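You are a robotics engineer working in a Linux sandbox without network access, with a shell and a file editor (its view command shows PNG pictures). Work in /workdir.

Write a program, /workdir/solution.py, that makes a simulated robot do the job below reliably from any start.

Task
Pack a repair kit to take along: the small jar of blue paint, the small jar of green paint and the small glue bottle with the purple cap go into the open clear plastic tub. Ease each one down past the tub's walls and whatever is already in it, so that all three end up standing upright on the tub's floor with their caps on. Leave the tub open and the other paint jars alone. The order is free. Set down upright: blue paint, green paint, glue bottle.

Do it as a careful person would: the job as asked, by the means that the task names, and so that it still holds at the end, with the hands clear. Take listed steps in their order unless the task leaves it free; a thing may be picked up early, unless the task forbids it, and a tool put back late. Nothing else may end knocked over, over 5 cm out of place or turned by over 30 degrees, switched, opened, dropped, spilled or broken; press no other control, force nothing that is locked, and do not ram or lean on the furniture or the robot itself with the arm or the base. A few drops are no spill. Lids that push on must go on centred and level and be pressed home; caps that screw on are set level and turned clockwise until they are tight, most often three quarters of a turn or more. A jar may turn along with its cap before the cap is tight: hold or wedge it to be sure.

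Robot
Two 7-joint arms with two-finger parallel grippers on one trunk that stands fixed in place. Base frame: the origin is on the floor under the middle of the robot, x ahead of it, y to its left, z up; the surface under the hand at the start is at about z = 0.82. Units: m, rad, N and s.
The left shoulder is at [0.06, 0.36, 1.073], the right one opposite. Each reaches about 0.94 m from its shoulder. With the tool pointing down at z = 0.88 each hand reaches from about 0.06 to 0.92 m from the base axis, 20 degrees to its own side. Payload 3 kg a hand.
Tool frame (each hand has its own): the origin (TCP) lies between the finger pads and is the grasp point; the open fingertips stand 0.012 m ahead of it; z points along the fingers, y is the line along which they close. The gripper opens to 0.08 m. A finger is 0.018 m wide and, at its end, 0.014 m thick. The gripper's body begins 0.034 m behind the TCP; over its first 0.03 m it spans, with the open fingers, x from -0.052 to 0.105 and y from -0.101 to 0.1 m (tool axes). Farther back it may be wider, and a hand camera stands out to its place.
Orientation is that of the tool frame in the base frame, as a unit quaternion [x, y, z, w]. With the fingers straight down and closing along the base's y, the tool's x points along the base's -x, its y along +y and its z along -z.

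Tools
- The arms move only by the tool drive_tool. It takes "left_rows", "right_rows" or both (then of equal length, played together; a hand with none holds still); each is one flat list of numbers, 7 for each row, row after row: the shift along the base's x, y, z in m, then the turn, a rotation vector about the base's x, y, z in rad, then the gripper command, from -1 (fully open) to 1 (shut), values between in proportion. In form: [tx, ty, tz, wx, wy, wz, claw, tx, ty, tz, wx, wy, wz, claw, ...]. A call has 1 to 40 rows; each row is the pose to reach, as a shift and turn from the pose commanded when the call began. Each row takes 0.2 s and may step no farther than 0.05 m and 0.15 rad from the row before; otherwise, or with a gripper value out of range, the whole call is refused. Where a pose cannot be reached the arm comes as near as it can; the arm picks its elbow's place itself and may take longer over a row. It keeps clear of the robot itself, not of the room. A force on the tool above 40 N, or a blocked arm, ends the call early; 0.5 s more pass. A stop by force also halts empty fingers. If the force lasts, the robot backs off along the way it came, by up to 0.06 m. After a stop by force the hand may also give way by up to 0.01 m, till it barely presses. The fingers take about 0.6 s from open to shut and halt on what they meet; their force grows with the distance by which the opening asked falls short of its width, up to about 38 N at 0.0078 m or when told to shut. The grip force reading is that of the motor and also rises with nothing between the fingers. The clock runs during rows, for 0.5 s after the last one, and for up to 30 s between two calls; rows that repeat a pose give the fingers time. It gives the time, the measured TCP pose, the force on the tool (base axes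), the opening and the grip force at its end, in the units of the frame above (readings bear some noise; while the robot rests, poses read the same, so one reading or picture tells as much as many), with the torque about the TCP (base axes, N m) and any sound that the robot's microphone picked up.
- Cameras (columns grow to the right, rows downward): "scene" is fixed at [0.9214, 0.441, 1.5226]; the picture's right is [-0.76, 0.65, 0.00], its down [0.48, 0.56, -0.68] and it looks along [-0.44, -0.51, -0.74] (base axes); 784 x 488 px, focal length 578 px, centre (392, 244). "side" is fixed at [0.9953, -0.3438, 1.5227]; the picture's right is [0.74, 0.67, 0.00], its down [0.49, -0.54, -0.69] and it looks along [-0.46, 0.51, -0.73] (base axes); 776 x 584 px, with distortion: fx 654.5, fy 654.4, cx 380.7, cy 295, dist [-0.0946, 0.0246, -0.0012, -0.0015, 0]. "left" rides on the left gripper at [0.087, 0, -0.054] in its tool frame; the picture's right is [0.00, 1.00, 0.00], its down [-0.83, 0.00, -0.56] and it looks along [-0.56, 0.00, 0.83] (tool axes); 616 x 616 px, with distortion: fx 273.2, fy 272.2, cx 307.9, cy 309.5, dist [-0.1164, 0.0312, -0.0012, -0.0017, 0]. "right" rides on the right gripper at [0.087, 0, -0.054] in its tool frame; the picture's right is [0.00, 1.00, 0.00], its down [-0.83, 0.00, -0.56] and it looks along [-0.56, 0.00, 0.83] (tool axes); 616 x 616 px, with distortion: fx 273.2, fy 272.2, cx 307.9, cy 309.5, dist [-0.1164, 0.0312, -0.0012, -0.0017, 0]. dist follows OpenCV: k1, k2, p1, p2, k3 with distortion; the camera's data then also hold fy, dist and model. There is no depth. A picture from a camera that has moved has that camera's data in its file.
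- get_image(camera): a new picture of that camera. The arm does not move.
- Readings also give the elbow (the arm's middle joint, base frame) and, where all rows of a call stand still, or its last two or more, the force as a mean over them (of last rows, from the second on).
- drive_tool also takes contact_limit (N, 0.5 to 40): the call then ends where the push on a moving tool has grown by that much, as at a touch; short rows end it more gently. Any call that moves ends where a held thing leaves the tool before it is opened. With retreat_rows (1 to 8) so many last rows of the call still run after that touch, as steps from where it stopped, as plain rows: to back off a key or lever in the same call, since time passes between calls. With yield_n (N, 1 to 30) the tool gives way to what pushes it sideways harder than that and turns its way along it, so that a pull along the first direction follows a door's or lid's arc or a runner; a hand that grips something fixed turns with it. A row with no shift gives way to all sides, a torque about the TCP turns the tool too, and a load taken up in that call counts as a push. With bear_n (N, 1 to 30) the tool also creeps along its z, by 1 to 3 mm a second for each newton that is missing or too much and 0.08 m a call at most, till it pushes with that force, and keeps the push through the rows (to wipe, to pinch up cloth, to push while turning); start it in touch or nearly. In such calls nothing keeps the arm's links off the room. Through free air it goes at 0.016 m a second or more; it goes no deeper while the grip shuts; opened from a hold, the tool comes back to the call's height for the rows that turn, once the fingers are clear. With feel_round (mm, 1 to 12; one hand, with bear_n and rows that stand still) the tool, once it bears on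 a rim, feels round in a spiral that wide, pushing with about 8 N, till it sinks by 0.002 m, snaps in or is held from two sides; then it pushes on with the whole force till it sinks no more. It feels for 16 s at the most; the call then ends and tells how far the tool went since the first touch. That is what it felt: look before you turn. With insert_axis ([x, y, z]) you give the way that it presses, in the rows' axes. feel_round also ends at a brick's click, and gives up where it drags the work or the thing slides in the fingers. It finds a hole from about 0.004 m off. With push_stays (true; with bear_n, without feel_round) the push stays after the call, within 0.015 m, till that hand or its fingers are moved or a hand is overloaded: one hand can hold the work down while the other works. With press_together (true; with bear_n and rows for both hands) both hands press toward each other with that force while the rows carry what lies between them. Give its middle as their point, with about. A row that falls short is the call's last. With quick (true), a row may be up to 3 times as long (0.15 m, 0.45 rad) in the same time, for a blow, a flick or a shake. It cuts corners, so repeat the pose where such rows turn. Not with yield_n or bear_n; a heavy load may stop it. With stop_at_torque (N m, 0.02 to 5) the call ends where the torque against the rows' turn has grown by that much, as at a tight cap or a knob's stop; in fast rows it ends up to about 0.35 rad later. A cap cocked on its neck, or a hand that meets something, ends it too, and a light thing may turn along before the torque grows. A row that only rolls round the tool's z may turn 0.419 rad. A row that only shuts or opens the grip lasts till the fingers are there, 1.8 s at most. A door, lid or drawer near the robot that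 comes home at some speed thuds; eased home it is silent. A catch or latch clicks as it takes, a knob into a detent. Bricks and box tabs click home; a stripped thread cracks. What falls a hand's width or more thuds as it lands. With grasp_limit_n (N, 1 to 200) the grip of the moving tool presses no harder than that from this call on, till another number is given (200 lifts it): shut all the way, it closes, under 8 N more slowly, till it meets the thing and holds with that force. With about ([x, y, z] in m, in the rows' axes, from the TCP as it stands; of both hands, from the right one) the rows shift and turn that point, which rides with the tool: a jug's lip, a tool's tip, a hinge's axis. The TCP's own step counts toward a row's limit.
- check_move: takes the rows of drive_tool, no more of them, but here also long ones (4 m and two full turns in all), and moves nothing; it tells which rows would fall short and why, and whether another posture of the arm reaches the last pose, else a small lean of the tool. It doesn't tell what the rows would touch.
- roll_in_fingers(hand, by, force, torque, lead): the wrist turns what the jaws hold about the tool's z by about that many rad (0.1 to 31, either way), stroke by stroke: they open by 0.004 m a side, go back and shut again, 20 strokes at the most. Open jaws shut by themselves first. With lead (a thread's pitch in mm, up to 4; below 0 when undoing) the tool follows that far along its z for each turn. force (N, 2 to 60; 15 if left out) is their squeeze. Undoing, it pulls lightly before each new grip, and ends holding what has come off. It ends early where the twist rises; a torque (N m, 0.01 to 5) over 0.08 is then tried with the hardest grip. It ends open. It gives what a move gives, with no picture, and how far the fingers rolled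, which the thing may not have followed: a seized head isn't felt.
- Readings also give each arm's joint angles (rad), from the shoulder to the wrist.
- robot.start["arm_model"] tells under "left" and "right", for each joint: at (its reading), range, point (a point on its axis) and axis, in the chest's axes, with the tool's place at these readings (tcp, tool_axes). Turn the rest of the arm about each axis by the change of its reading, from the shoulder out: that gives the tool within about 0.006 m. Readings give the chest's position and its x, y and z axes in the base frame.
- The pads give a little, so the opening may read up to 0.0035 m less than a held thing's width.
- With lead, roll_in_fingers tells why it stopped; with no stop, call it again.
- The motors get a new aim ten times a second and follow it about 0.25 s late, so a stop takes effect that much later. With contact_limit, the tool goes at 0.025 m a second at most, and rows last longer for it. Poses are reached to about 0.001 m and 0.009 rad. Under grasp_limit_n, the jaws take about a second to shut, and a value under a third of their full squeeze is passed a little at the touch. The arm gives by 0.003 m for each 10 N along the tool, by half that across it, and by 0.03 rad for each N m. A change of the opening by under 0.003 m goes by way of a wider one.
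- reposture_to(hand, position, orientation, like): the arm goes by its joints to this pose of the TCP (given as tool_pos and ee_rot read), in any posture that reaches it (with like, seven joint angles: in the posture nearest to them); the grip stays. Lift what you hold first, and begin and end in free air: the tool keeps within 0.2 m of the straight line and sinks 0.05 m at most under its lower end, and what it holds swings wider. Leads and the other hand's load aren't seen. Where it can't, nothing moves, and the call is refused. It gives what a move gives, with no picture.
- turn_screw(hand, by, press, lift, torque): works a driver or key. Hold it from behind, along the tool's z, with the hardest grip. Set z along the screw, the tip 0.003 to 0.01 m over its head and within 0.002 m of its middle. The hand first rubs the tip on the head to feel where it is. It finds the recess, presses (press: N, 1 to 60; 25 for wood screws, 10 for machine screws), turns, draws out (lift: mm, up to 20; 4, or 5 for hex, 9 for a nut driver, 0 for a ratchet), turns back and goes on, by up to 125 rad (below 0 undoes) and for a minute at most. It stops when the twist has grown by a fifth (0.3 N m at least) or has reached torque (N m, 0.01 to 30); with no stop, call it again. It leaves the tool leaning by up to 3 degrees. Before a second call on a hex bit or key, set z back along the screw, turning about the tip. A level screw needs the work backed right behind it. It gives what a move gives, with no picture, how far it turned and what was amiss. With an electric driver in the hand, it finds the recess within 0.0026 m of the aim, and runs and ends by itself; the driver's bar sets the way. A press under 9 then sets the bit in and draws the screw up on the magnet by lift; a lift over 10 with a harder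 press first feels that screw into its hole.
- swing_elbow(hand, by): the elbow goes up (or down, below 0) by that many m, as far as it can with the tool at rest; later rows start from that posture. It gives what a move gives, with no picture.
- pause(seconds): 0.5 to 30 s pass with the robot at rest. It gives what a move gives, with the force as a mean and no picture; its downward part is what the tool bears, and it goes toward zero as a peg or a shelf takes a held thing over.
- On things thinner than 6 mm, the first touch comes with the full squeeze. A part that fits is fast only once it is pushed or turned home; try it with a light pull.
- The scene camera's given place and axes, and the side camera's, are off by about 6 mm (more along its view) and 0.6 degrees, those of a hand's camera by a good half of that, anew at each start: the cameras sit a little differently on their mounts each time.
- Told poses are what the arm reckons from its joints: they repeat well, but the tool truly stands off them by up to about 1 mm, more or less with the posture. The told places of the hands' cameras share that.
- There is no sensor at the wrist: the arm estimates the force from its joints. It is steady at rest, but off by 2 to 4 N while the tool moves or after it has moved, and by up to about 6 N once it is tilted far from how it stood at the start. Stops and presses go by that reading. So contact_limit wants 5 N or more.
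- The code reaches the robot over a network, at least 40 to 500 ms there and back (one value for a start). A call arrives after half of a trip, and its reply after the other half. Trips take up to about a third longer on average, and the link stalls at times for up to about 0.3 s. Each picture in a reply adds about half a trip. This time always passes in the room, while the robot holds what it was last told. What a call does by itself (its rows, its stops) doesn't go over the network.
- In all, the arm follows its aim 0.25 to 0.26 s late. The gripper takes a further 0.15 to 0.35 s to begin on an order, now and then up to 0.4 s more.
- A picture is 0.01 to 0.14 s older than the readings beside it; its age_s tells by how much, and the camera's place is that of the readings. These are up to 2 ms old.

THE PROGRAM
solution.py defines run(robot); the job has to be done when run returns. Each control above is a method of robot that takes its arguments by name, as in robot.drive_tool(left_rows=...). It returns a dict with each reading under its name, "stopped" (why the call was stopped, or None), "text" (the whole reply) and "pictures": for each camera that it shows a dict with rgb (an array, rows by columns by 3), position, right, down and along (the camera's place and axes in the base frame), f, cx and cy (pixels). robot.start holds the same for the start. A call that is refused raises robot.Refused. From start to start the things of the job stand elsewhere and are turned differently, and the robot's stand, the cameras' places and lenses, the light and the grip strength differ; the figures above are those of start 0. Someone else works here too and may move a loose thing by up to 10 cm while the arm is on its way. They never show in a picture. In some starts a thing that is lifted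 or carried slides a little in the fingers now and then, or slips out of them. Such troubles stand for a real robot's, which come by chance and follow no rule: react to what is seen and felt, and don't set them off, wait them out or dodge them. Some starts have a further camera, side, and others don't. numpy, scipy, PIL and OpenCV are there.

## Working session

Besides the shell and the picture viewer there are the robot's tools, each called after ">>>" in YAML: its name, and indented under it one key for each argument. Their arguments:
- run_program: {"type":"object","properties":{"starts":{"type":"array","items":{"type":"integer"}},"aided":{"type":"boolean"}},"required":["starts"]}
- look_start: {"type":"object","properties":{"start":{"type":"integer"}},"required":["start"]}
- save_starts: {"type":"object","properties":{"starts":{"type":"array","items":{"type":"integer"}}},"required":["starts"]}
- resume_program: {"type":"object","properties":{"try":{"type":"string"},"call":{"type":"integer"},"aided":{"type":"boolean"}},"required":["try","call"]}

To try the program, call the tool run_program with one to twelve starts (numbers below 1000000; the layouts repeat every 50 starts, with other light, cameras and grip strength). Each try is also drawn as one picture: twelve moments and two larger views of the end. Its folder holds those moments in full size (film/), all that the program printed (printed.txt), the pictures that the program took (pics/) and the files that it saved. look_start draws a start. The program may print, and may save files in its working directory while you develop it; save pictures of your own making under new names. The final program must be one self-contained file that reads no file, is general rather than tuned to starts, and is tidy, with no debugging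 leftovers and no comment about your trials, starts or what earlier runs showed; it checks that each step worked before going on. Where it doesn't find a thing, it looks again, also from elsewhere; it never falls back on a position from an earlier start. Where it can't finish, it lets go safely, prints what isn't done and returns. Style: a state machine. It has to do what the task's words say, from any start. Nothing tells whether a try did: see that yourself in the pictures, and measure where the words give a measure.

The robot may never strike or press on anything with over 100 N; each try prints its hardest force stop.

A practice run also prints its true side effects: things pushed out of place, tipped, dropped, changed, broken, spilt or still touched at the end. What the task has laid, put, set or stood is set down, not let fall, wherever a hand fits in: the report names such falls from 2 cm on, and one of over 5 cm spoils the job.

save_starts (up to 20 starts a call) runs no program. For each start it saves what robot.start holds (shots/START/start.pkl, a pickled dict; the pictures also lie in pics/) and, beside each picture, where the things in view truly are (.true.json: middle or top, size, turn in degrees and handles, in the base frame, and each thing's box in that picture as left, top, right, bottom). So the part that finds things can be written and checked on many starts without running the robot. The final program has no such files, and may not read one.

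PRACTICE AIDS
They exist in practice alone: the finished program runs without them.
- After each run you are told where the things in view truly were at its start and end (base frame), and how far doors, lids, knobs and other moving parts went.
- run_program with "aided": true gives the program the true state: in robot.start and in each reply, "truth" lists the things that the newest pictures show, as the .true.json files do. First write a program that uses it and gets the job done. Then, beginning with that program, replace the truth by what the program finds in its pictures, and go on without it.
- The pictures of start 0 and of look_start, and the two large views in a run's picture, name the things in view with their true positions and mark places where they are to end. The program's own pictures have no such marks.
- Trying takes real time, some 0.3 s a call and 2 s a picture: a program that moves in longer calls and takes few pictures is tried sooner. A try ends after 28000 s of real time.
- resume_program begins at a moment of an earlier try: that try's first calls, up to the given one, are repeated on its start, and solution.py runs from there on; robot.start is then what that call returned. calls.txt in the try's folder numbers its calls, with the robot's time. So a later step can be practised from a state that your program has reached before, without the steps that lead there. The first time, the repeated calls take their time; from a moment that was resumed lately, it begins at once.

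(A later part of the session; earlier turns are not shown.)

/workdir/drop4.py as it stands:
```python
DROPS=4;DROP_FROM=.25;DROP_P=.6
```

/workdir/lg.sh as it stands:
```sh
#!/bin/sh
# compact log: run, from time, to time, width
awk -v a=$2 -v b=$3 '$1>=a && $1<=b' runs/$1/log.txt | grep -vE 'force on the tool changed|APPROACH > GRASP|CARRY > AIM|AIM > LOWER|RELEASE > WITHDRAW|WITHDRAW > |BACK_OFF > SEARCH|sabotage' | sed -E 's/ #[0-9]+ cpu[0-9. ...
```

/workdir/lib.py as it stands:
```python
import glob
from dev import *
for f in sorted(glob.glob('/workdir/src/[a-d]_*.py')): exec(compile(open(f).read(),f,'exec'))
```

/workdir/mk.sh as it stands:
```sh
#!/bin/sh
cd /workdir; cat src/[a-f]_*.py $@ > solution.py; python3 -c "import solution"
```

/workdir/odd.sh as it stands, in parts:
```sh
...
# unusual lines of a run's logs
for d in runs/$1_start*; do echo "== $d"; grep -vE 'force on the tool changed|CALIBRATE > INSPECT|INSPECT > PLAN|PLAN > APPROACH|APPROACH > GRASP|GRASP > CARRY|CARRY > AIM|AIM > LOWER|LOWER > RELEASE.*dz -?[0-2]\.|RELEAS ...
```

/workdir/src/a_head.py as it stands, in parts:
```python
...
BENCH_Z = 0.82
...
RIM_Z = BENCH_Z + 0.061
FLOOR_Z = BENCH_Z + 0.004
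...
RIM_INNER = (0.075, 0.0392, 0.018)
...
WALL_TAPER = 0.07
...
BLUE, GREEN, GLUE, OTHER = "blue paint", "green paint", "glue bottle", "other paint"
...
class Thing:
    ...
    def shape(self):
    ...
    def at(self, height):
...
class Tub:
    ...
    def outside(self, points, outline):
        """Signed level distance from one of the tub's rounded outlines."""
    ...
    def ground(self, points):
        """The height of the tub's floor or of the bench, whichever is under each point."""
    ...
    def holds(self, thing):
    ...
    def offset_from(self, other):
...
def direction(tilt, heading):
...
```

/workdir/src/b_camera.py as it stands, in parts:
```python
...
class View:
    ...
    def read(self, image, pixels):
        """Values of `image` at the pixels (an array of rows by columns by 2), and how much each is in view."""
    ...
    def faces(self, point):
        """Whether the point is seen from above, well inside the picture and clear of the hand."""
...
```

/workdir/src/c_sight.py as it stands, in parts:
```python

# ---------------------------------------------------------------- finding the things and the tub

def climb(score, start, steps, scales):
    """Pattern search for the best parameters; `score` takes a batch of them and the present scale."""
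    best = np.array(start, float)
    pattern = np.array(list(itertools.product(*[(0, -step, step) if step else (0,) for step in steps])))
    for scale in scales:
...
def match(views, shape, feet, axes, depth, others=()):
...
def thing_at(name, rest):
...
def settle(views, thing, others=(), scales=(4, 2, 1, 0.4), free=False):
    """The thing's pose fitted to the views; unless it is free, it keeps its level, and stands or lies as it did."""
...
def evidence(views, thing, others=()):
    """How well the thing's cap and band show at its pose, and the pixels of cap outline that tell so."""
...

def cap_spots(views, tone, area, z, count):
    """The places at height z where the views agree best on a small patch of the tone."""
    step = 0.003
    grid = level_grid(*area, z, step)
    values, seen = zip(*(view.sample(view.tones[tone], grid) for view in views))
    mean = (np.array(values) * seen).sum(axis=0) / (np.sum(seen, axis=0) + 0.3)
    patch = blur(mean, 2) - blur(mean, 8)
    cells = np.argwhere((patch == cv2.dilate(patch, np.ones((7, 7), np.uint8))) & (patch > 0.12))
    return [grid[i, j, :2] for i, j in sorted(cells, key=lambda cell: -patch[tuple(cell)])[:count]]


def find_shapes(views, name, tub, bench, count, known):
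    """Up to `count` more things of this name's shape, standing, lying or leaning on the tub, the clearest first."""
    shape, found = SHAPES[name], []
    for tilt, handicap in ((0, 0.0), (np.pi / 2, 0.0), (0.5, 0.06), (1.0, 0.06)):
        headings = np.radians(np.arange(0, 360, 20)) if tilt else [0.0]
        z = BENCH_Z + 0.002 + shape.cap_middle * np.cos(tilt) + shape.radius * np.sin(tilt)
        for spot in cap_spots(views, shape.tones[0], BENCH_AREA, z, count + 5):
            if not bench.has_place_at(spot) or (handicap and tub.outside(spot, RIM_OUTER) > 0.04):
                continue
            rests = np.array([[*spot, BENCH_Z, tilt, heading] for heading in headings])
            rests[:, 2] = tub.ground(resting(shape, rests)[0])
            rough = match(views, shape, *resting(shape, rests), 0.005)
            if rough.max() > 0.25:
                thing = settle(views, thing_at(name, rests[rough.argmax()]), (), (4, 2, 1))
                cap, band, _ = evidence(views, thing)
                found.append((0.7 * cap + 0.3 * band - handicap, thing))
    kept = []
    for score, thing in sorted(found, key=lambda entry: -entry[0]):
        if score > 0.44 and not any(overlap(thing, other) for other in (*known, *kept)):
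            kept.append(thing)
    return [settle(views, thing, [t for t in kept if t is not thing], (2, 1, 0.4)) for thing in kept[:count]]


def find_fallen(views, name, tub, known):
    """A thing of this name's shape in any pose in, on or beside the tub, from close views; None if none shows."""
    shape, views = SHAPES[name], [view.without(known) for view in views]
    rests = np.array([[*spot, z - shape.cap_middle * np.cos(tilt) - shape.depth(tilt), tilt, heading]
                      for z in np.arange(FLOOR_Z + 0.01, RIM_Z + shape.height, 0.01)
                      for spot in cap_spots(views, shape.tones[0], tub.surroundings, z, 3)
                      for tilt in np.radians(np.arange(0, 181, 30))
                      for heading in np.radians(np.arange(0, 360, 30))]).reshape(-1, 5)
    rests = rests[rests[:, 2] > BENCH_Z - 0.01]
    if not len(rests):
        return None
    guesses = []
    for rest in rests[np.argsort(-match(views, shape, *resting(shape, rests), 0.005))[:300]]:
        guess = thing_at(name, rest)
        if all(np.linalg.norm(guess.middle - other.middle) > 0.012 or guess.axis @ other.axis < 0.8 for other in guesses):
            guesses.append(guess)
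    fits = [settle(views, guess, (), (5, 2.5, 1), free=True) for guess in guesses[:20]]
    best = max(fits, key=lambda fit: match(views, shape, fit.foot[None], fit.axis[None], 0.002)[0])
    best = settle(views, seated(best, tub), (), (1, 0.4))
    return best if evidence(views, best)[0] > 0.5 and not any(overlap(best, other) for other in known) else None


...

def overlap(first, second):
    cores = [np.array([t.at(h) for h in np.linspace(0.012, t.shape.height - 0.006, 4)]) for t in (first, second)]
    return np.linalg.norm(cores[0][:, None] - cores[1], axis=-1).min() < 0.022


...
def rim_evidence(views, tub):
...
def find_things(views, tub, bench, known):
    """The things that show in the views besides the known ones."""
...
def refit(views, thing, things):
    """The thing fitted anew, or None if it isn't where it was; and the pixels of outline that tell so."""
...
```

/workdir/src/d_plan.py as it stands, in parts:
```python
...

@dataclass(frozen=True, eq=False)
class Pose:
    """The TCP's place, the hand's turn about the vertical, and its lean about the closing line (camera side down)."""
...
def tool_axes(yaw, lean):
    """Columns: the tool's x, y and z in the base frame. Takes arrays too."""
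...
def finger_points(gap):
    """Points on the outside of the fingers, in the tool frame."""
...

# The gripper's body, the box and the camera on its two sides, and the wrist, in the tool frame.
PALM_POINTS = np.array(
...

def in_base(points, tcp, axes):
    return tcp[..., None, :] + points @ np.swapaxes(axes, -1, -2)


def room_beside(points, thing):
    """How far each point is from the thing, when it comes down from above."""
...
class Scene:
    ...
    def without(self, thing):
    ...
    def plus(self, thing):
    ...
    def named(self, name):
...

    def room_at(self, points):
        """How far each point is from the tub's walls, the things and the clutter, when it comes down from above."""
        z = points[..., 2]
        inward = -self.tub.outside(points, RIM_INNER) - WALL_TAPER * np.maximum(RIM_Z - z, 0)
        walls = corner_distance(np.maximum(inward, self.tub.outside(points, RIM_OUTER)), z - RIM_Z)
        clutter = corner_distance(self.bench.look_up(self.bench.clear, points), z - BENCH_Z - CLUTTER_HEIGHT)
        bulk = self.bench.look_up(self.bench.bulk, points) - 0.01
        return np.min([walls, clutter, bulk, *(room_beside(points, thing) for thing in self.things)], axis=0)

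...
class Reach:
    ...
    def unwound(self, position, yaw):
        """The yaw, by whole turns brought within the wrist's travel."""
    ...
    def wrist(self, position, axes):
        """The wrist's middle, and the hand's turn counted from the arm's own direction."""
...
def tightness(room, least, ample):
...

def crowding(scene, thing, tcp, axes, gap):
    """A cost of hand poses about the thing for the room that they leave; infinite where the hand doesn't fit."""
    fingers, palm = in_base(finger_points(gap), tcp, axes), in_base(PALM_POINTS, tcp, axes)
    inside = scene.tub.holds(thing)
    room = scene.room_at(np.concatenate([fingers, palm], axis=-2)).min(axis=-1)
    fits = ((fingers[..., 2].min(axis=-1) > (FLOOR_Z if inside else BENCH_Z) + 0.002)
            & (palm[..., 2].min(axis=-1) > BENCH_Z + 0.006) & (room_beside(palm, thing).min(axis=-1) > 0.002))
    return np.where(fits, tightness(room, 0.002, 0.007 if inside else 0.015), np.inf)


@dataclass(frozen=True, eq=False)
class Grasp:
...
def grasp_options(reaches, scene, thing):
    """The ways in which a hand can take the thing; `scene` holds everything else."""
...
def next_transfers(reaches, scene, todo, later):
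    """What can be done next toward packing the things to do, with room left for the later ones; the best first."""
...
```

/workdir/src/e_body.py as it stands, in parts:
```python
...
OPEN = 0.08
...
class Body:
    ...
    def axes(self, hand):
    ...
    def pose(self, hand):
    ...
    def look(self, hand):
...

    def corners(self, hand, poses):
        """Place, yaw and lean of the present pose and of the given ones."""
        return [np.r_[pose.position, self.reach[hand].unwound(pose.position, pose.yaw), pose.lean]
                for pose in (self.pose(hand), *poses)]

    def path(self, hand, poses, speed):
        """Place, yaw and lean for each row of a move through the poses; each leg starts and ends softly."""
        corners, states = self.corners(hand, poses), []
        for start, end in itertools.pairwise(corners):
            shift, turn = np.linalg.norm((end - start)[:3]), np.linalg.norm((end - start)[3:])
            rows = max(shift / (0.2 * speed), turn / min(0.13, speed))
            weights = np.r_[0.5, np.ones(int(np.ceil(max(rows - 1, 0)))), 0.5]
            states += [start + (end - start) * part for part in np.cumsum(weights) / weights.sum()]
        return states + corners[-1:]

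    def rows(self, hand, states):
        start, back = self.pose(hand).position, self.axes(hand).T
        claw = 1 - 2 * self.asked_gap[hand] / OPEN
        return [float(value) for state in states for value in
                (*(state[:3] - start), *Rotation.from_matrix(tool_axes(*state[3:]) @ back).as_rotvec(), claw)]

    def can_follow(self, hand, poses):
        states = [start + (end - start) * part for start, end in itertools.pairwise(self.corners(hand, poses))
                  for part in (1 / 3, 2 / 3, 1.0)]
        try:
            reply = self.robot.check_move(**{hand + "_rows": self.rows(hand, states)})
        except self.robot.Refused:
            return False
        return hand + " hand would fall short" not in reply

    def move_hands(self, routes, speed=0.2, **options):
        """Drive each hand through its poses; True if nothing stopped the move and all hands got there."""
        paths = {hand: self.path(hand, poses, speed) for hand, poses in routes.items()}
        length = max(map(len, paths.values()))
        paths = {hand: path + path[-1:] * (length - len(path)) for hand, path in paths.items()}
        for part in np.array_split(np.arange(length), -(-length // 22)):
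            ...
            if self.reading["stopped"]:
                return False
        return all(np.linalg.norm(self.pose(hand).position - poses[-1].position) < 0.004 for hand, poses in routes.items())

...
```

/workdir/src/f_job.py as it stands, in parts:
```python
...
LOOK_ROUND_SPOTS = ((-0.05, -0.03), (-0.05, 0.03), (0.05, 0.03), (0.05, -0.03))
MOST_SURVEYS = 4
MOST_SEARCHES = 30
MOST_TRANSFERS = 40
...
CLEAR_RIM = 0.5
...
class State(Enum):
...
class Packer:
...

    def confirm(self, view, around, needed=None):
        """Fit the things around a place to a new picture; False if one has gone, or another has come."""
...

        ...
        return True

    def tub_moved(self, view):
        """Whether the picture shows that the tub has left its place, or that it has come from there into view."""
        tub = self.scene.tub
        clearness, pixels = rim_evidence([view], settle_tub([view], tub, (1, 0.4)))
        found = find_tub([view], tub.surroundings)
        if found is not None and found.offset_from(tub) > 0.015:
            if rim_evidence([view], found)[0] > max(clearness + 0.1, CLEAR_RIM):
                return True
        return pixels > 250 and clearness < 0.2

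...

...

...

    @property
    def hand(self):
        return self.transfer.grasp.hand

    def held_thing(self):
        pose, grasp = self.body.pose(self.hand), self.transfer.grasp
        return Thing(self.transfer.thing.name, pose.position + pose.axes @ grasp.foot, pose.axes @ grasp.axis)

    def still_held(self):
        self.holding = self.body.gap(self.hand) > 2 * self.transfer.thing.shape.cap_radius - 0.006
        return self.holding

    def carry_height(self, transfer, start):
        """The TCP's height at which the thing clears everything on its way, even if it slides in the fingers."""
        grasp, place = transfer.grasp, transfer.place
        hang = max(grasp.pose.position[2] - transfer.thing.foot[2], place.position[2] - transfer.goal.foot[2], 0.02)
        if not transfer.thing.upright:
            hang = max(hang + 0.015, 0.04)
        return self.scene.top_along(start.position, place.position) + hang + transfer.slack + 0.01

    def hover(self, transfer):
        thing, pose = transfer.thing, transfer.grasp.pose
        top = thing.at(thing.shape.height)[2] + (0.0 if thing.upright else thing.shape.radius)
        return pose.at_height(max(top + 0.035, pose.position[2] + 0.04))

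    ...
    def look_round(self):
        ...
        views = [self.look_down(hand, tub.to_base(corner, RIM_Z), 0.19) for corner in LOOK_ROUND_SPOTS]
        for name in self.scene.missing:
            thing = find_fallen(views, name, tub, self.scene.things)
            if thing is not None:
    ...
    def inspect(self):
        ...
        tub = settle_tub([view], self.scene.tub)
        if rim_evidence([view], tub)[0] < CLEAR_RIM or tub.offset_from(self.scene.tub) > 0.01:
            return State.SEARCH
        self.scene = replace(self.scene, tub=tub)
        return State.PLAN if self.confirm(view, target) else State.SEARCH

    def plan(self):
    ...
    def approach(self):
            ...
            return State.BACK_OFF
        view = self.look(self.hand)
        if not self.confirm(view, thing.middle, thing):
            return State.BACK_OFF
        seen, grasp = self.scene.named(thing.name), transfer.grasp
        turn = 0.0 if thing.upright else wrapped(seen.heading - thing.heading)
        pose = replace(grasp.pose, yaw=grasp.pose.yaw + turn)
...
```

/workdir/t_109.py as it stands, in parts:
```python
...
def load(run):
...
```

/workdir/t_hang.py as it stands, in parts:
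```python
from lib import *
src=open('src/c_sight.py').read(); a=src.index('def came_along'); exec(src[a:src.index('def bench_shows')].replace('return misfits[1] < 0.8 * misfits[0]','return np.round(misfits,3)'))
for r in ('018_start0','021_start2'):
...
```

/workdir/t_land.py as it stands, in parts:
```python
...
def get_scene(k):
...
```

```bash
cd /workdir && python3 - <<'E'
p='src/c_sight.py';s=open(p).read()
old=s[s.index("    best = max(fits, key=lambda fit: match(views, shape, fit.foot"):s.index("def overlap(")]
new='''    best = max(fits, key=lambda fit: clearness(views, fit))
    plain = [settle(views, seated(best, tilt, tub), (), (4, 2, 1, 0.4)) for tilt in (0.0, np.pi / 2)]
    best = max([best, *plain], key=lambda fit: clearness(views, fit) - ODD_POSE_HANDICAP * (fit is best))
    return best if evidence(views, best)[0] > 0.5 and not any(overlap(best, other) for other in known) else None


def seated(thing, tilt, tub):
    """The thing with its cap where it is, at this tilt, and on the ground or the rim, whichever is nearer."""
    level = min(tub.ground(thing.middle), RIM_Z, key=lambda z: abs(thing.level - z))
    return thing_at(thing.name, [*thing.at(thing.shape.cap_middle)[:2], level, tilt, thing.heading])


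'''
s=s.replace(old,new)
s=s.replace('''def cap_spots(views''','''def clearness(views, thing):
    return match(views, thing.shape, thing.foot[None], thing.axis[None], 0.002)[0]


def cap_spots(views''')
s=s.replace('''                cap, band, _ = evidence(views, thing)
                found.append((0.7 * cap + 0.3 * band - handicap, thing))
''','''                found.append((clearness(views, thing) - handicap, thing))
''')
s=s.replace("(0.5, 0.06), (1.0, 0.06)):","(0.5, ODD_POSE_HANDICAP), (1.0, ODD_POSE_HANDICAP)):")
s=s.replace('''finding the things and the tub

''','''finding the things and the tub

ODD_POSE_HANDICAP = 0.06        # by so much a leaning pose has to fit better than a standing or lying one


''',1)
open(p,'w').write(s)

p='src/f_job.py';s=open(p).read()
old=s[s.index('    def confirm(self'):s.index('    def tub_moved(self')]
new='''    @property
    def sure(self):
        """Whether the scene has been surveyed so often that one picture doesn't overrule it."""
        return self.surveys >= SURE_SURVEYS

    def confirm(self, view, around, needed=None):
        """Fit the things around a place to a new picture; False if one has gone, or another has come."""
        def shown(thing, pixels, radius):
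            return pixels > 60 and view.faces(thing.middle) and np.linalg.norm((thing.middle - around)[:2]) < radius

        tub, things = self.scene.tub, []
        for thing in self.scene.things:
            fit, pixels = refit([view], thing, self.scene.things)
            things.append(fit if thing is needed or shown(thing, pixels, 0.14) else thing)
        if None in things:
            return False
        for thing in find_things([view], tub, self.scene.bench, things):
            cap, _, pixels = evidence([view], thing, things)
            if cap > 0.65 and shown(thing, pixels, 0.08):
                return False
        self.scene = replace(self.scene, things=tuple(things))
        return True

'''
s=s.replace(old,new)
s=s.replace('''        if rim_evidence([view], tub)[0] < CLEAR_RIM or tub.offset_from(self.scene.tub) > 0.01:
            return State.SEARCH
        self.scene = replace(self.scene, tub=tub)
        return State.PLAN if self.confirm(view, target) else State.SEARCH
''','''        if rim_evidence([view], tub)[0] > CLEAR_RIM and tub.offset_from(self.scene.tub) < 0.01:
            self.scene = replace(self.scene, tub=tub)
            if self.confirm(view, target):
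                return State.PLAN
        return State.PLAN if self.sure else State.SEARCH
''')
s=s.replace('''        view = self.look(self.hand)
        if not self.confirm(view, thing.middle, thing):
            return State.BACK_OFF
        seen, grasp = self.scene.named(thing.name), transfer.grasp
''','''        index = self.scene.things.index(thing)
        if not (self.confirm(self.look(self.hand), thing.middle, thing) or self.sure):
            return State.BACK_OFF
        seen, grasp = self.scene.things[index], transfer.grasp
''')
s=s.replace("MOST_SURVEYS = 4\n","SURE_SURVEYS = 3\nMOST_SURVEYS = 4\n")
s=s.replace("        for name in self.scene.missing:\n            thing = find_fallen","        for name in reversed(self.scene.missing):\n            thing = find_fallen")
s=s.replace("clearness, pixels = rim_evidence([view], settle_tub","here, pixels = rim_evidence([view], settle_tub").replace("max(clearness + 0.1, CLEAR_RIM)","max(here + 0.1, CLEAR_RIM)").replace("pixels > 250 and clearness < 0.2","pixels > 250 and here < 0.2")
open(p,'w').write(s)

p='src/e_body.py';s=open(p).read()
old=s[s.index('    def corners(self'):s.index('    def path(self')]
new='''    def misturn(self, hand, pose):
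        """The rotation vector by which the hand is turned away from the pose."""
        return Rotation.from_matrix(self.axes(hand) @ pose.axes.T).as_rotvec()

    def corners(self, hand, poses):
        """Place, yaw, lean and the further turn (none, but at the outset) of the present pose and of the given ones."""
        here = self.pose(hand)
        return [np.r_[pose.position, self.reach[hand].unwound(pose.position, pose.yaw), pose.lean,
                      self.misturn(hand, here) * (pose is here)] for pose in (here, *poses)]

'''
s=s.replace(old,new)
s=s.replace('"""Place, yaw and lean for each row of a move through the poses; each leg starts and ends softly."""','"""The state for each row of a move through the poses; each leg starts and ends softly."""')
old=s[s.index('    def rows(self'):s.index('    def can_follow(self')]
new='''    def rows(self, hand, states):
        states = np.array(states)
        turns = Rotation.from_rotvec(states[:, 5:]) * Rotation.from_matrix(tool_axes(*states.T[3:5]) @ self.axes(hand).T)
        claw = np.full(len(states), 1 - 2 * self.asked_gap[hand] / OPEN)
        return np.c_[states[:, :3] - self.pose(hand).position, turns.as_rotvec(), claw].ravel().tolist()

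    def is_at(self, hand, pose):
        return (np.linalg.norm(self.pose(hand).position - pose.position) < 0.004
                and np.linalg.norm(self.misturn(hand, pose)) < 0.08)

'''
s=s.replace(old,new)
s=s.replace("return all(np.linalg.norm(self.pose(hand).position - poses[-1].position) < 0.004 for hand, poses in routes.items())","return all(self.is_at(hand, poses[-1]) for hand, poses in routes.items())")
open(p,'w').write(s)
E
./mk.sh && python3 t_fallen.py; cat > t_109b.py <<'E'
from t_land import *
sc,reaches=get_scene(9);sc=sc.without(sc.named(BLUE));ax=direction(np.pi/2,np.radians(-107));th=Thing(BLUE,np.array([.776,.175,.837])-.0265*ax,ax);sc=sc.plus(th)
print(len(grasp_options(reaches,sc.without(th),th)))
for t in itertools.islice(next_transfers(reaches,sc,[th],[]),3): print(t.grasp.hand,t.cost,t.grasp.height,np.degrees([t.grasp.pose.yaw,t.grasp.pose.lean,t.place.yaw,t.place.lean]).round(),t.goal.foot.round(3),t.goal.tilt)
E
python3 t_109b.py
```

```text
12 {'+': 24, '-': 0, 'X': 0} cpu 5.5
33
left 18.045361998870767 0.022 [-107.   10.  -90.   10.] [0.74  0.017 0.837] 1.5707963267948966
left 20.46648932071166 0.012 [-107.   10.  -90.   10.] [0.74  0.017 0.837] 1.5707963267948966
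left 20.76735530218705 0.012 [-107.    0.  -90.    0.] [0.74  0.017 0.837] 1.5707963267948966
```

```bash
cd /workdir; ./lg.sh 034_start116 0 700 105 | grep -vE "LOWER > REL|GRASP > CARRY|INSPECT > PLAN|slid|SEARCH > INSPECT|CARRY > BACK" | sed -E 's/ open[.0-9]+//; s/PLAN > APPROACH//' | head -48
```

```text
13.3 CALIBRATE > INSPECT tub[.728 .077]4 blu[.7 .299] gre[.698 -.081] glu[.659 -.18]
26.0  blue left c1.5 h.048 pick[353. .] place[323. -.] goal[.731 .075 .824] tilt0
37.7 !moved tub [.729, .075, .85] -> [.729, .073, .85] yaw -176.0 tilt 0
37.7 !landed [.029 -.088] .837 tilt 90 yaw rel 129.0
56.2  blue left c18.6 h.0265 pick[-48. 20.] place[-. .] goal[.65 .287 .837] tilt9
97.6  blue left c7.3 h.048 pick[-84. -45.] place[44. 45.] goal[.64 .26 .82] tilt0
130.2  blue left c1.5 h.048 pick[354. .] place[324. -.] goal[.73 .074 .824] tilt0
142.7 !landed [-.002 .001] .849 tilt 0 yaw rel 254.0
161.3  blue left c1.6 h.048 pick[304. .] place[324. -.] goal[.73 .074 .824] tilt0
191.6  green right c1.5 h.048 pick[24. .] place[4. -.] goal[.688 .07 .824] tilt0
203.5 !landed [.039 -.004] .841 tilt 90 yaw rel -1.0
215.8 SEARCH > LOOK_ROUND tub[.729 .076]4 glu[.659 -.181] blu[.732 .074]
226.4 LOOK_ROUND > INSPECT tub[.729 .076]4 glu[.659 -.181] blu[.732 .074] gre[.689 .076]t90h89
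229.8  blue left c1.5 h.048 pick[304. .] place[344. -.] goal[.73 .19 .82] tilt0
235.0 APPROACH > BACK_OFF 
247.1 SEARCH > LOOK_ROUND tub[.728 .075]4 glu[.659 -.181] blu[.731 .073]
257.9 LOOK_ROUND > INSPECT tub[.728 .075]4 glu[.659 -.181] blu[.731 .073] gre[.69 .076]t90h91
261.1  blue left c1.7 h.048 pick[304. -10.] place[344. -10.] goal[.73 .19 .82] ti
307.5 PLAN > TAKE_TUB right c9.2 pick[.691 .112 .877][4. 48.] end[.69 -.13 .94][100. -64.]
322.6 TAKE_TUB > TIP_OUT gap .0078 tub [.729, .073, .851] -176.0 1
348.5 TIP_OUT > RETURN_TUB gap .0074 tub [.751, -.236, 1.009] -80.0 56
364.9 RETURN_TUB > SEARCH gap .0198 tub [.729, .073, .85] -176.0 0
381.9  blue left c100.0 h.048 pick[344. .] place[324. -.] goal[.73 .074 .824] til
413.0  green right c14.7 h.048 pick[7. 33.] place[104. -57.] goal[.71 -.11 .82] t
420.7 GRASP > BACK_OFF gap .0517 dz 5.4 in hand None
433.9  green left c13.3 h.048 pick[-172. -40.] place[293. 50.] goal[.75 -.11 .82]
445.8 GRASP > BACK_OFF gap .0515 dz 3.6 in hand None
468.4  green left c12.6 h.048 pick[-168. -50.] place[314. 40.] goal[.71 -.11 .82]
477.7 !moved tub [.729, .073, .85] -> [.73, .074, .85] yaw -176.0 tilt 0
481.1 GRASP > BACK_OFF gap .0515 dz 6.6 in hand None
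508.7  green right c15.1 h.0265 pick[97. 10.] place[. .] goal[.72 -.136 .837] til
549.2 check: right hand would fall short: row 2, 3 (row 2: the arm is stretched; short by .006 m and .244
555.1  green right c9.4 h.048 pick[88. -40.] place[314. 50.] goal[.72 -.11 .82] t
586.0  green right c1.5 h.048 pick[24. .] place[4. -.] goal[.69 .072 .824] tilt0
618.5  glue left c.7 h.066 pick[313. 10.] place[343. 10.] goal[.771 .075 .824] ti
631.9 !landed [.018 .116] .862 tilt 0 yaw rel 103.0
650.6  glue left c.3 h.066 pick[333. 10.] place[343. 10.] goal[.773 .077 .824] ti
677.2 PLAN > FINISH 
680.9 FINISH > END 
680.9 END {'blue': ([.732, .074, .849], 0), 'green': ([.691, .072, .849], 0), 'glue': ([.772, .077, .866]
```

```bash
cd /workdir && awk '$1>=405 && $1<=482' runs/034_start116/log.txt | grep -E "stop|INSPECT > PLAN" | cut -c1-200 | sed 's/stopped in row//; s/the force on the tool changed by as much//'; cat > t_116.py <<'E'
from t_109 import *
S,V=load('034_start116');ims=[]
for i,s in enumerate(S):
    if s[3]=='APPROACH' and 412<s[2]['clock']<482:
        print(i,s[0],np.round(s[2][s[0]+'_joint angles'],2),s[2][s[0]+'_elbow'],[(t['centre'],t['yaw']) for t in s[4] if t['name']=='moss green paint pot']);ims.append(cv2.resize(V(i).rgb[...,::-1].astype(np.uint8),(300,300)))
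cv2.imwrite('v.png',np.hstack(ims))
E
python3 t_116.py
```

```text
407.6 INSPECT > PLAN #82 cpu0.1 tub[0.73  0.074]4 glu[ 0.659 -0.181] oth[0.66 0.4 ] gre[ 0.704 -0.029]t90h-173 blu[0.731 0.073]
417.4    stop  9 (right hand): the force on the tool changed by as muc [0.6776, -0.0323, 0.8513] [-0.3, 1.0, 0.8] 0.0517
433.9 INSPECT > PLAN #88 cpu0.1 tub[0.73  0.074]3 glu[ 0.659 -0.18 ] gre[ 0.703 -0.029]t90h-172 blu[0.731 0.074] oth[0.66  0.399]
442.2    stop  10 (left hand): the force on the tool changed by as muc [0.6803, -0.0335, 0.8453] [-2.5, -1.3, 0.5] 0.0515
468.4 INSPECT > PLAN #96 cpu0.1 tub[0.731 0.074]4 glu[ 0.659 -0.181] gre[ 0.704 -0.026]t90h-168 blu[0.732 0.074] oth[0.66 0.4 ]
477.7    stop  10 (left hand): the force on the tool changed by as muc [0.68, -0.0325, 0.8478] [-2.1, -1.7, -1.4] 0.0515
82 right [ 0.33  0.58  0.12  1.88 -1.05  0.25  1.26] [0.2851, -0.2732, 1.293] [([0.704, -0.029, 0.837], -80.0)]
88 left [ 0.74  0.66 -0.18  1.74 -1.03  0.41 -1.48] [0.261, 0.1981, 1.2739] [([0.704, -0.029, 0.837], -80.0)]
96 left [ 0.83  0.67 -0.26  1.73 -1.31  0.5  -1.13] [0.2498, 0.1819, 1.2698] [([0.704, -0.029, 0.837], -80.0)]
```

View /workdir/v.png

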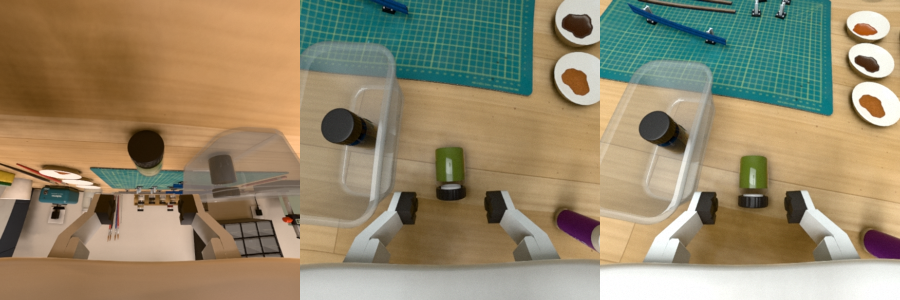

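```bash
cd /workdir && python3 - <<'E'
p='src/d_plan.py';s=open(p).read()
old=s[s.index("# The gripper's body, the box"):s.index('def in_base')]
new='''def extruded(section, ys):
    """Points in the tool frame, close together along a line through the given x and z, at each of the given y."""
    line = [point for a, b in itertools.pairwise(np.array(section))
            for point in np.linspace(a, b, int(np.linalg.norm(b - a) / 0.008) + 1, endpoint=False)]
    return np.array([(x, y, z) for x, z in (*line, section[-1]) for y in ys])


# The gripper's body, the box on one side of it, the camera on the other, and the two sides of the wrist.
PALM_POINTS = np.concatenate([
    extruded([(0.033, -0.09), (0.025, -0.045), (0.019, -0.034), (-0.019, -0.034), (-0.025, -0.045), (-0.033, -0.09)],
             np.linspace(-0.102, 0.102, 15)),
    extruded([(-0.035, -0.045), (-0.053, -0.045), (-0.055, -0.09)], (-0.017, 0.0, 0.017)),
    extruded([(0.07, -0.056), (0.09, -0.047), (0.106, -0.062), (0.1, -0.08)], (-0.017, 0.0, 0.017)),
    *(extruded([(x, -0.105), (x, -0.165)], (-0.015, 0.015)) for x in (-0.048, 0.048))])


'''
s=s.replace(old,new)
old=s[s.index("def crowding("):s.index('@dataclass(frozen=True, eq=False)\nclass Grasp')]
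new='''def crowding(scene, thing, tcp, axes, gap):
    """A cost of hand poses about the thing for the room that they leave; infinite where the hand doesn't fit."""
    fingers, palm = in_base(finger_points(gap), tcp, axes), in_base(PALM_POINTS, tcp, axes)
    inside = scene.tub.holds(thing)
    room = np.minimum(scene.room_at(fingers).min(axis=-1), scene.room_at(palm, into_tub=False).min(axis=-1))
    fits = ((fingers[..., 2].min(axis=-1) > (FLOOR_Z if inside else BENCH_Z) + 0.002)
            & (palm[..., 2].min(axis=-1) > BENCH_Z + 0.006) & (room_beside(palm, thing).min(axis=-1) > 0.002))
    return np.where(fits, tightness(room, 0.002, 0.007 if inside else 0.015), np.inf)


'''
s=s.replace(old,new)
s=s.replace('''    def room_at(self, points):''','''    def room_at(self, points, into_tub=True):''')
s=s.replace('''        inward = -self.tub.outside(points, RIM_INNER) - WALL_TAPER * np.maximum(RIM_Z - z, 0)
''','''        inward = -self.tub.outside(points, RIM_INNER) - WALL_TAPER * np.maximum(RIM_Z - z, 0) if into_tub else -np.inf
''')
open(p,'w').write(s)
E
cat > t_116b.py <<'E'
from t_land import *
print(len(PALM_POINTS))
sc,reaches=get_scene(16);sc=replace(sc,tub=Tub(np.array([.73,.074]),np.radians(4)));sc=sc.without(sc.named(GREEN)).without(sc.named(BLUE))
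for p,y,l in(((.6776,-.0323,.8513),7,33),((.6803,-.0335,.8453),-172,-40),((.68,-.0325,.8478),-168,-50)):
    print(sc.room_at(in_base(PALM_POINTS,np.array(p),tool_axes(np.radians(y),np.radians(l))),False).min().round(4))
E
python3 t_116b.py; python3 t_nom.py | head -1; time python3 t_land.py 0 lift 80 | cut -c1-150
```

```text
426
0.0009
-0.0023
0.0042
[3, 3, 3, 3, 3, 3, 3, 3, 3, 3, 3, 3, 3, 3, 3, 3, 3, 3, 3, 3, 3, 3, 3, 3, 3, 3, 3, 3, 3, 3] 5.297899592
19 L17 green [ 0.8  -0.06  0.84] 22 loc[ 0.04 -0.08] rel12: NONE grasps 0 notub 53 alone 53 0s
lift solved 79 of 80 steps [ 0 40 39]
real	4m29.630s
user	7m40.402s
sys	0m10.673s
```

```bash
cd /workdir && echo "DROPS=4;DROP_FROM=.15;DROP_P=.7" > drop4.py && ./mk.sh harness.py drop.py drop4.py && cp -r src old/src_v6
```

```text
(no output)
```

>>> run_program:
  starts: [151,152,154,155,157,159,161,165,171,179]
  aided: true

```text
start 151: the program ran to its end; ended at 880 s after 550 calls; force stops 0; side effects: pot slate blue tipped; carry box tipped; pot slate blue on the floor; pot slate blue/cap on the floor; carry box was pushed out of place; super glue was dropped, not set down; picture: runs/035_start151/film.png
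truly, at the start (base frame, m): slate blue paint pot middle [0.8, 0.25, 0.845], turned -90.0 degrees; carry box top [0.701, 0.102, 0.824], turned -6.0 degrees; moss green paint pot middle [0.8, -0.13, 0.845], turned -90.0 degrees; super glue bottle middle [0.76, -0.23, 0.862], turned -90.0 degrees; super glue cap middle [0.76, -0.23, 0.892], turned -90.0 degrees; moss green pot lid middle [0.8, -0.13, 0.868], turned -90.0 degrees; storage tub middle [0.701, 0.102, 0.85], turned -6.0 degrees; yellow ochre pot lid middle [0.76, 0.35, 0.868], turned -90.0 degrees; pigment dish middle [0.95, -0.24, 0.826], turned -90.0 degrees; yellow ochre paint pot middle [0.76, 0.35, 0.845], turned -90.0 degrees; slate blue pot lid middle [0.8, 0.25, 0.868], turned -90.0 degrees; lid middle [0.78, -0.5, 0.833], turned -90.0 degrees
truly, at the end (base frame, m): slate blue paint pot middle [0.619, -0.307, 0.017], turned 173.0 degrees; carry box top [0.364, 0.217, 0.036], turned -41.0 degrees; moss green paint pot middle [0.91, 0.145, 0.847], turned -91.0 degrees; super glue bottle middle [0.87, 0.117, 0.862], turned -35.0 degrees; yellow ochre pot lid middle [0.76, 0.35, 0.868], turned -90.0 degrees; lid middle [0.78, -0.5, 0.833], turned -90.0 degrees; yellow ochre paint pot middle [0.76, 0.35, 0.845], turned -90.0 degrees
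truly, parts that move: primer spray button slides from 0 (shut) to 3 (open) mm: -0 at the start, -0 to -0 on the way, -0 at the end; height gauge head slides from 0 (shut) to 95 (open) mm: 60 at the start, 60 to 60 on the way, 60 at the end
Not set down upright in the tub: blue paint, green paint, glue bottle

start 152: the program ran to its end; ended at 625 s after 343 calls; force stops 0; side effects: none; picture: runs/035_start152/film.png
truly, at the start (base frame, m): slate blue paint pot middle [0.7, 0.25, 0.845], turned -90.0 degrees; carry box top [0.7, 0.11, 0.824], turned 63.0 degrees; moss green paint pot middle [0.7, -0.13, 0.845], turned -90.0 degrees; super glue bottle middle [0.66, -0.23, 0.862], turned -90.0 degrees; super glue cap middle [0.66, -0.23, 0.892], turned -90.0 degrees; moss green pot lid middle [0.7, -0.13, 0.868], turned -90.0 degrees; yellow ochre pot lid middle [0.66, 0.35, 0.868], turned -90.0 degrees; slate blue pot lid middle [0.7, 0.25, 0.868], turned -90.0 degrees; pigment dish middle [0.85, -0.24, 0.826], turned -90.0 degrees; yellow ochre paint pot middle [0.66, 0.35, 0.845], turned -90.0 degrees; lid middle [0.68, -0.5, 0.833], turned -90.0 degrees; storage tub middle [0.7, 0.11, 0.85], turned 63.0 degrees; scouring sponge middle [0.88, -0.43, 0.836]; brown paint dish middle [0.94, -0.24, 0.826], turned -90.0 degrees; primer spray button middle [0.88, -0.535, 0.972], slid to -0.0 (shut 0.0, open 0.003)
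truly, at the end (base frame, m): slate blue paint pot middle [0.718, 0.148, 0.849], turned 85.0 degrees; carry box top [0.7, 0.112, 0.824], turned 64.0 degrees; moss green paint pot middle [0.7, 0.116, 0.849], turned -100.0 degrees; super glue bottle middle [0.684, 0.073, 0.866], turned -69.0 degrees; yellow ochre pot lid middle [0.66, 0.35, 0.868], turned -90.0 degrees; lid middle [0.68, -0.5, 0.833], turned -90.0 degrees; yellow ochre paint pot middle [0.66, 0.35, 0.845], turned -90.0 degrees; primer spray button middle [0.88, -0.535, 0.972], slid to -0.0 (shut 0.0, open 0.003)
truly, parts that move: primer spray button slides from 0 (shut) to 3 (open) mm: -0 at the start, -0 to -0 on the way, -0 at the end; height gauge head slides from 0 (shut) to 95 (open) mm: 60 at the start, 60 to 60 on the way, 60 at the end
All three stand in the tub.

start 154: the program ran to its end; ended at 287 s after 155 calls; force stops 0; side effects: none; picture: runs/035_start154/film.png
truly, at the start (base frame, m): slate blue paint pot middle [0.7, 0.25, 0.845], turned -90.0 degrees; carry box top [0.63, -0.011, 0.824], turned -96.0 degrees; moss green paint pot middle [0.7, -0.13, 0.845], turned -90.0 degrees; super glue bottle middle [0.66, -0.23, 0.862], turned -90.0 degrees; super glue cap middle [0.66, -0.23, 0.892], turned -90.0 degrees; slate blue pot lid middle [0.7, 0.25, 0.868], turned -90.0 degrees; yellow ochre pot lid middle [0.66, 0.35, 0.868], turned -90.0 degrees; yellow ochre paint pot middle [0.66, 0.35, 0.845], turned -90.0 degrees; lid middle [0.68, -0.5, 0.833], turned -90.0 degrees; moss green pot lid middle [0.7, -0.13, 0.868], turned -90.0 degrees; storage tub middle [0.63, -0.011, 0.85], turned -96.0 degrees; pigment dish middle [0.85, -0.24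, 0.826], turned -90.0 degrees; primer can middle [0.88, -0.535, 0.891], turned -90.0 degrees; scouring sponge middle [0.88, -0.43, 0.836]
truly, at the end (base frame, m): slate blue paint pot middle [0.63, -0.049, 0.849], turned -131.0 degrees; carry box top [0.63, -0.011, 0.824], turned -96.0 degrees; moss green paint pot middle [0.63, -0.01, 0.849], turned -91.0 degrees; super glue bottle middle [0.632, 0.032, 0.866], turned -100.0 degrees; yellow ochre pot lid middle [0.66, 0.35, 0.868], turned -90.0 degrees; lid middle [0.68, -0.5, 0.833], turned -90.0 degrees; yellow ochre paint pot middle [0.66, 0.35, 0.845], turned -90.0 degrees; primer spray button middle [0.88, -0.535, 0.972], slid to -0.0 (shut 0.0, open 0.003)
truly, parts that move: primer spray button slides from 0 (shut) to 3 (open) mm: -0 at the start, -0 to -0 on the way, -0 at the end
All three stand in the tub.

start 155: the program ran to its end; ended at 300 s after 164 calls; force stops 0; side effects: none; picture: runs/035_start155/film.png
truly, at the start (base frame, m): slate blue paint pot middle [0.75, 0.25, 0.845], turned -90.0 degrees; carry box top [0.702, 0.018, 0.824], turned 49.0 degrees; moss green paint pot middle [0.75, -0.13, 0.845], turned -90.0 degrees; super glue bottle middle [0.71, -0.23, 0.862], turned -90.0 degrees; slate blue pot lid middle [0.75, 0.25, 0.868], turned -90.0 degrees; yellow ochre pot lid middle [0.71, 0.35, 0.868], turned -90.0 degrees; super glue cap middle [0.71, -0.23, 0.892], turned -90.0 degrees; yellow ochre paint pot middle [0.71, 0.35, 0.845], turned -90.0 degrees; storage tub middle [0.702, 0.018, 0.85], turned 49.0 degrees; moss green pot lid middle [0.75, -0.13, 0.868], turned -90.0 degrees; lid middle [0.73, -0.5, 0.833], turned -90.0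 degrees
truly, at the end (base frame, m): slate blue paint pot middle [0.7, 0.02, 0.849], turned -108.0 degrees; carry box top [0.7, 0.019, 0.824], turned 48.0 degrees; moss green paint pot middle [0.67, -0.011, 0.849], turned -21.0 degrees; super glue bottle middle [0.727, 0.053, 0.866], turned 71.0 degrees; yellow ochre pot lid middle [0.71, 0.35, 0.868], turned -90.0 degrees; lid middle [0.73, -0.5, 0.833], turned -90.0 degrees; yellow ochre paint pot middle [0.71, 0.35, 0.845], turned -90.0 degrees
truly, parts that move: primer spray button slides from 0 (shut) to 3 (open) mm: -0 at the start, -0 to -0 on the way, -0 at the end
All three stand in the tub.

start 157: the program ran to its end; ended at 1216 s after 596 calls; force stops 0; side effects: carry box was pushed out of place; picture: runs/035_start157/film.png
truly, at the start (base frame, m): slate blue paint pot middle [0.8, 0.25, 0.845], turned -90.0 degrees; carry box top [0.714, 0.028, 0.824], turned 25.0 degrees; moss green paint pot middle [0.8, -0.13, 0.845], turned -90.0 degrees; super glue bottle middle [0.76, -0.23, 0.862], turned -90.0 degrees; yellow ochre pot lid middle [0.76, 0.35, 0.868], turned -90.0 degrees; slate blue pot lid middle [0.8, 0.25, 0.868], turned -90.0 degrees; yellow ochre paint pot middle [0.76, 0.35, 0.845], turned -90.0 degrees; super glue cap middle [0.76, -0.23, 0.892], turned -90.0 degrees; storage tub middle [0.714, 0.028, 0.85], turned 25.0 degrees; moss green pot lid middle [0.8, -0.13, 0.868], turned -90.0 degrees
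truly, at the end (base frame, m): slate blue paint pot middle [0.688, 0.066, 0.849], turned 140.0 degrees; carry box top [0.687, 0.065, 0.824], turned -9.0 degrees; moss green paint pot middle [0.645, 0.073, 0.849], turned 17.0 degrees; super glue bottle middle [0.729, 0.059, 0.866], turned 174.0 degrees; yellow ochre pot lid middle [0.76, 0.35, 0.868], turned -90.0 degrees; lid middle [0.78, -0.5, 0.833], turned -90.0 degrees; yellow ochre paint pot middle [0.76, 0.35, 0.845], turned -90.0 degrees
truly, parts that move: primer spray button slides from 0 (shut) to 3 (open) mm: -0 at the start, -0 to -0 on the way, -0 at the end
All three stand in the tub.

start 159: the program ran to its end; ended at 389 s after 198 calls; force stops 0; side effects: none; picture: runs/035_start159/film.png
truly, at the start (base frame, m): slate blue paint pot middle [0.8, 0.25, 0.845], turned -90.0 degrees; carry box top [0.746, 0.115, 0.824], turned -26.0 degrees; moss green paint pot middle [0.8, -0.13, 0.845], turned -90.0 degrees; super glue bottle middle [0.76, -0.23, 0.862], turned -90.0 degrees; super glue cap middle [0.76, -0.23, 0.892], turned -90.0 degrees; yellow ochre pot lid middle [0.76, 0.35, 0.868], turned -90.0 degrees; slate blue pot lid middle [0.8, 0.25, 0.868], turned -90.0 degrees; storage tub middle [0.746, 0.115, 0.85], turned -26.0 degrees; yellow ochre paint pot middle [0.76, 0.35, 0.845], turned -90.0 degrees; moss green pot lid middle [0.8, -0.13, 0.868], turned -90.0 degrees; lid middle [0.78, -0.5, 0.833], turned -90.0 degrees
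truly, at the end (base frame, m): slate blue paint pot middle [0.744, 0.113, 0.849], turned 174.0 degrees; carry box top [0.746, 0.114, 0.824], turned -26.0 degrees; moss green paint pot middle [0.708, 0.132, 0.849], turned -100.0 degrees; super glue bottle middle [0.783, 0.093, 0.866], turned -59.0 degrees; yellow ochre pot lid middle [0.76, 0.35, 0.868], turned -90.0 degrees; lid middle [0.78, -0.5, 0.833], turned -90.0 degrees; yellow ochre paint pot middle [0.76, 0.35, 0.845], turned -90.0 degrees
truly, parts that move: primer spray button slides from 0 (shut) to 3 (open) mm: -0 at the start, -0 to -0 on the way, -0 at the end
The robot refused a call: row 1 steps farther than a row can; nothing moved
All three stand in the tub.

start 161: the program ran to its end; ended at 214 s after 127 calls; force stops 0; side effects: none; picture: runs/035_start161/film.png
truly, at the start (base frame, m): slate blue paint pot middle [0.8, 0.25, 0.845], turned -90.0 degrees; carry box top [0.766, 0.127, 0.824], turned -168.0 degrees; moss green paint pot middle [0.8, -0.13, 0.845], turned -90.0 degrees; super glue bottle middle [0.76, -0.23, 0.862], turned -90.0 degrees; super glue cap middle [0.76, -0.23, 0.892], turned -90.0 degrees; moss green pot lid middle [0.8, -0.13, 0.868], turned -90.0 degrees; yellow ochre pot lid middle [0.76, 0.35, 0.868], turned -90.0 degrees
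truly, at the end (base frame, m): slate blue paint pot middle [0.807, 0.136, 0.849], turned -70.0 degrees; carry box top [0.766, 0.127, 0.824], turned -168.0 degrees; moss green paint pot middle [0.77, 0.121, 0.849], turned -28.0 degrees; super glue bottle middle [0.725, 0.118, 0.866], turned -58.0 degrees; yellow ochre pot lid middle [0.76, 0.35, 0.868], turned -90.0 degrees; lid middle [0.78, -0.5, 0.833], turned -90.0 degrees; yellow ochre paint pot middle [0.76, 0.35, 0.845], turned -90.0 degrees
truly, parts that move: primer spray button slides from 0 (shut) to 3 (open) mm: -0 at the start, -0 to -0 on the way, -0 at the end
All three stand in the tub.

start 165: the program ran to its end; ended at 392 s after 237 calls; force stops 0; side effects: none; picture: runs/035_start165/film.png
truly, at the start (base frame, m): slate blue paint pot middle [0.8, 0.3, 0.845], turned -90.0 degrees; carry box top [0.715, 0.195, 0.824], turned -178.0 degrees; moss green paint pot middle [0.8, -0.08, 0.845], turned -90.0 degrees; super glue bottle middle [0.76, -0.18, 0.862], turned -90.0 degrees; super glue cap middle [0.76, -0.18, 0.892], turned -90.0 degrees; storage tub middle [0.715, 0.195, 0.85], turned -178.0 degrees; slate blue pot lid middle [0.8, 0.3, 0.868], turned -90.0 degrees; yellow ochre pot lid middle [0.76, 0.4, 0.868], turned -90.0 degrees; moss green pot lid middle [0.8, -0.08, 0.868], turned -90.0 degrees; yellow ochre paint pot middle [0.76, 0.4, 0.845], turned -90.0 degrees
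truly, at the end (base frame, m): slate blue paint pot middle [0.757, 0.197, 0.849], turned -53.0 degrees; carry box top [0.715, 0.195, 0.824], turned -178.0 degrees; moss green paint pot middle [0.715, 0.196, 0.849], turned -105.0 degrees; super glue bottle middle [0.671, 0.193, 0.866], turned -60.0 degrees; yellow ochre pot lid middle [0.76, 0.4, 0.868], turned -90.0 degrees; yellow ochre paint pot middle [0.76, 0.4, 0.845], turned -90.0 degrees; super glue cap middle [0.671, 0.193, 0.896], turned -60.0 degrees; lid middle [0.78, -0.45, 0.833], turned -90.0 degrees; moss green pot lid middle [0.715, 0.196, 0.872], turned -105.0 degrees
truly, parts that move: primer spray button slides from 0 (shut) to 3 (open) mm: -0 at the start, -0 to -0 on the way, -0 at the end
All three stand in the tub.

start 171: the program ran to its end; ended at 167 s after 90 calls; force stops 0; side effects: none; picture: runs/035_start171/film.png
truly, at the start (base frame, m): slate blue paint pot middle [0.8, 0.25, 0.845], turned -90.0 degrees; carry box top [0.709, -0.019, 0.824], turned -6.0 degrees; moss green paint pot middle [0.8, -0.13, 0.845], turned -90.0 degrees; super glue bottle middle [0.76, -0.23, 0.862], turned -90.0 degrees; super glue cap middle [0.76, -0.23, 0.892], turned -90.0 degrees; yellow ochre pot lid middle [0.76, 0.35, 0.868], turned -90.0 degrees; storage tub middle [0.709, -0.019, 0.85], turned -6.0 degrees; moss green pot lid middle [0.8, -0.13, 0.868], turned -90.0 degrees; slate blue pot lid middle [0.8, 0.25, 0.868], turned -90.0 degrees; yellow ochre paint pot middle [0.76, 0.35, 0.845], turned -90.0 degrees
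truly, at the end (base frame, m): slate blue paint pot middle [0.707, -0.019, 0.849], turned -130.0 degrees; carry box top [0.709, -0.019, 0.824], turned -6.0 degrees; moss green paint pot middle [0.752, -0.025, 0.849], turned -110.0 degrees; super glue bottle middle [0.666, -0.017, 0.866], turned -70.0 degrees; yellow ochre pot lid middle [0.76, 0.35, 0.868], turned -90.0 degrees; lid middle [0.78, -0.5, 0.833], turned -90.0 degrees; yellow ochre paint pot middle [0.76, 0.35, 0.845], turned -90.0 degrees
All three stand in the tub.

start 179: the program ran to its end; ended at 658 s after 376 calls; force stops 0; side effects: pot moss green tipped; pot moss green was dropped, not set down; picture: runs/035_start179/film.png
truly, at the start (base frame, m): slate blue paint pot middle [0.8, 0.25, 0.845], turned -90.0 degrees; carry box top [0.798, -0.006, 0.824], turned 46.0 degrees; moss green paint pot middle [0.8, -0.13, 0.845], turned -90.0 degrees; super glue bottle middle [0.76, -0.23, 0.862], turned -90.0 degrees; slate blue pot lid middle [0.8, 0.25, 0.868], turned -90.0 degrees; yellow ochre pot lid middle [0.76, 0.35, 0.868], turned -90.0 degrees; yellow ochre paint pot middle [0.76, 0.35, 0.845], turned -90.0 degrees; super glue cap middle [0.76, -0.23, 0.892], turned -90.0 degrees; storage tub middle [0.798, -0.006, 0.85], turned 46.0 degrees; moss green pot lid middle [0.8, -0.13, 0.868], turned -90.0 degrees
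truly, at the end (base frame, m): slate blue paint pot middle [0.794, -0.005, 0.849], turned -28.0 degrees; carry box top [0.796, -0.006, 0.824], turned 45.0 degrees; moss green paint pot middle [0.871, -0.102, 0.837], turned -36.0 degrees; super glue bottle middle [0.766, -0.035, 0.866], turned 148.0 degrees; yellow ochre pot lid middle [0.76, 0.35, 0.868], turned -90.0 degrees; lid middle [0.78, -0.5, 0.833], turned -90.0 degrees; yellow ochre paint pot middle [0.76, 0.35, 0.845], turned -90.0 degrees
truly, parts that move: primer spray button slides from 0 (shut) to 3 (open) mm: -0 at the start, -0 to -0 on the way, -0 at the end
Not set down upright in the tub: green paint
```

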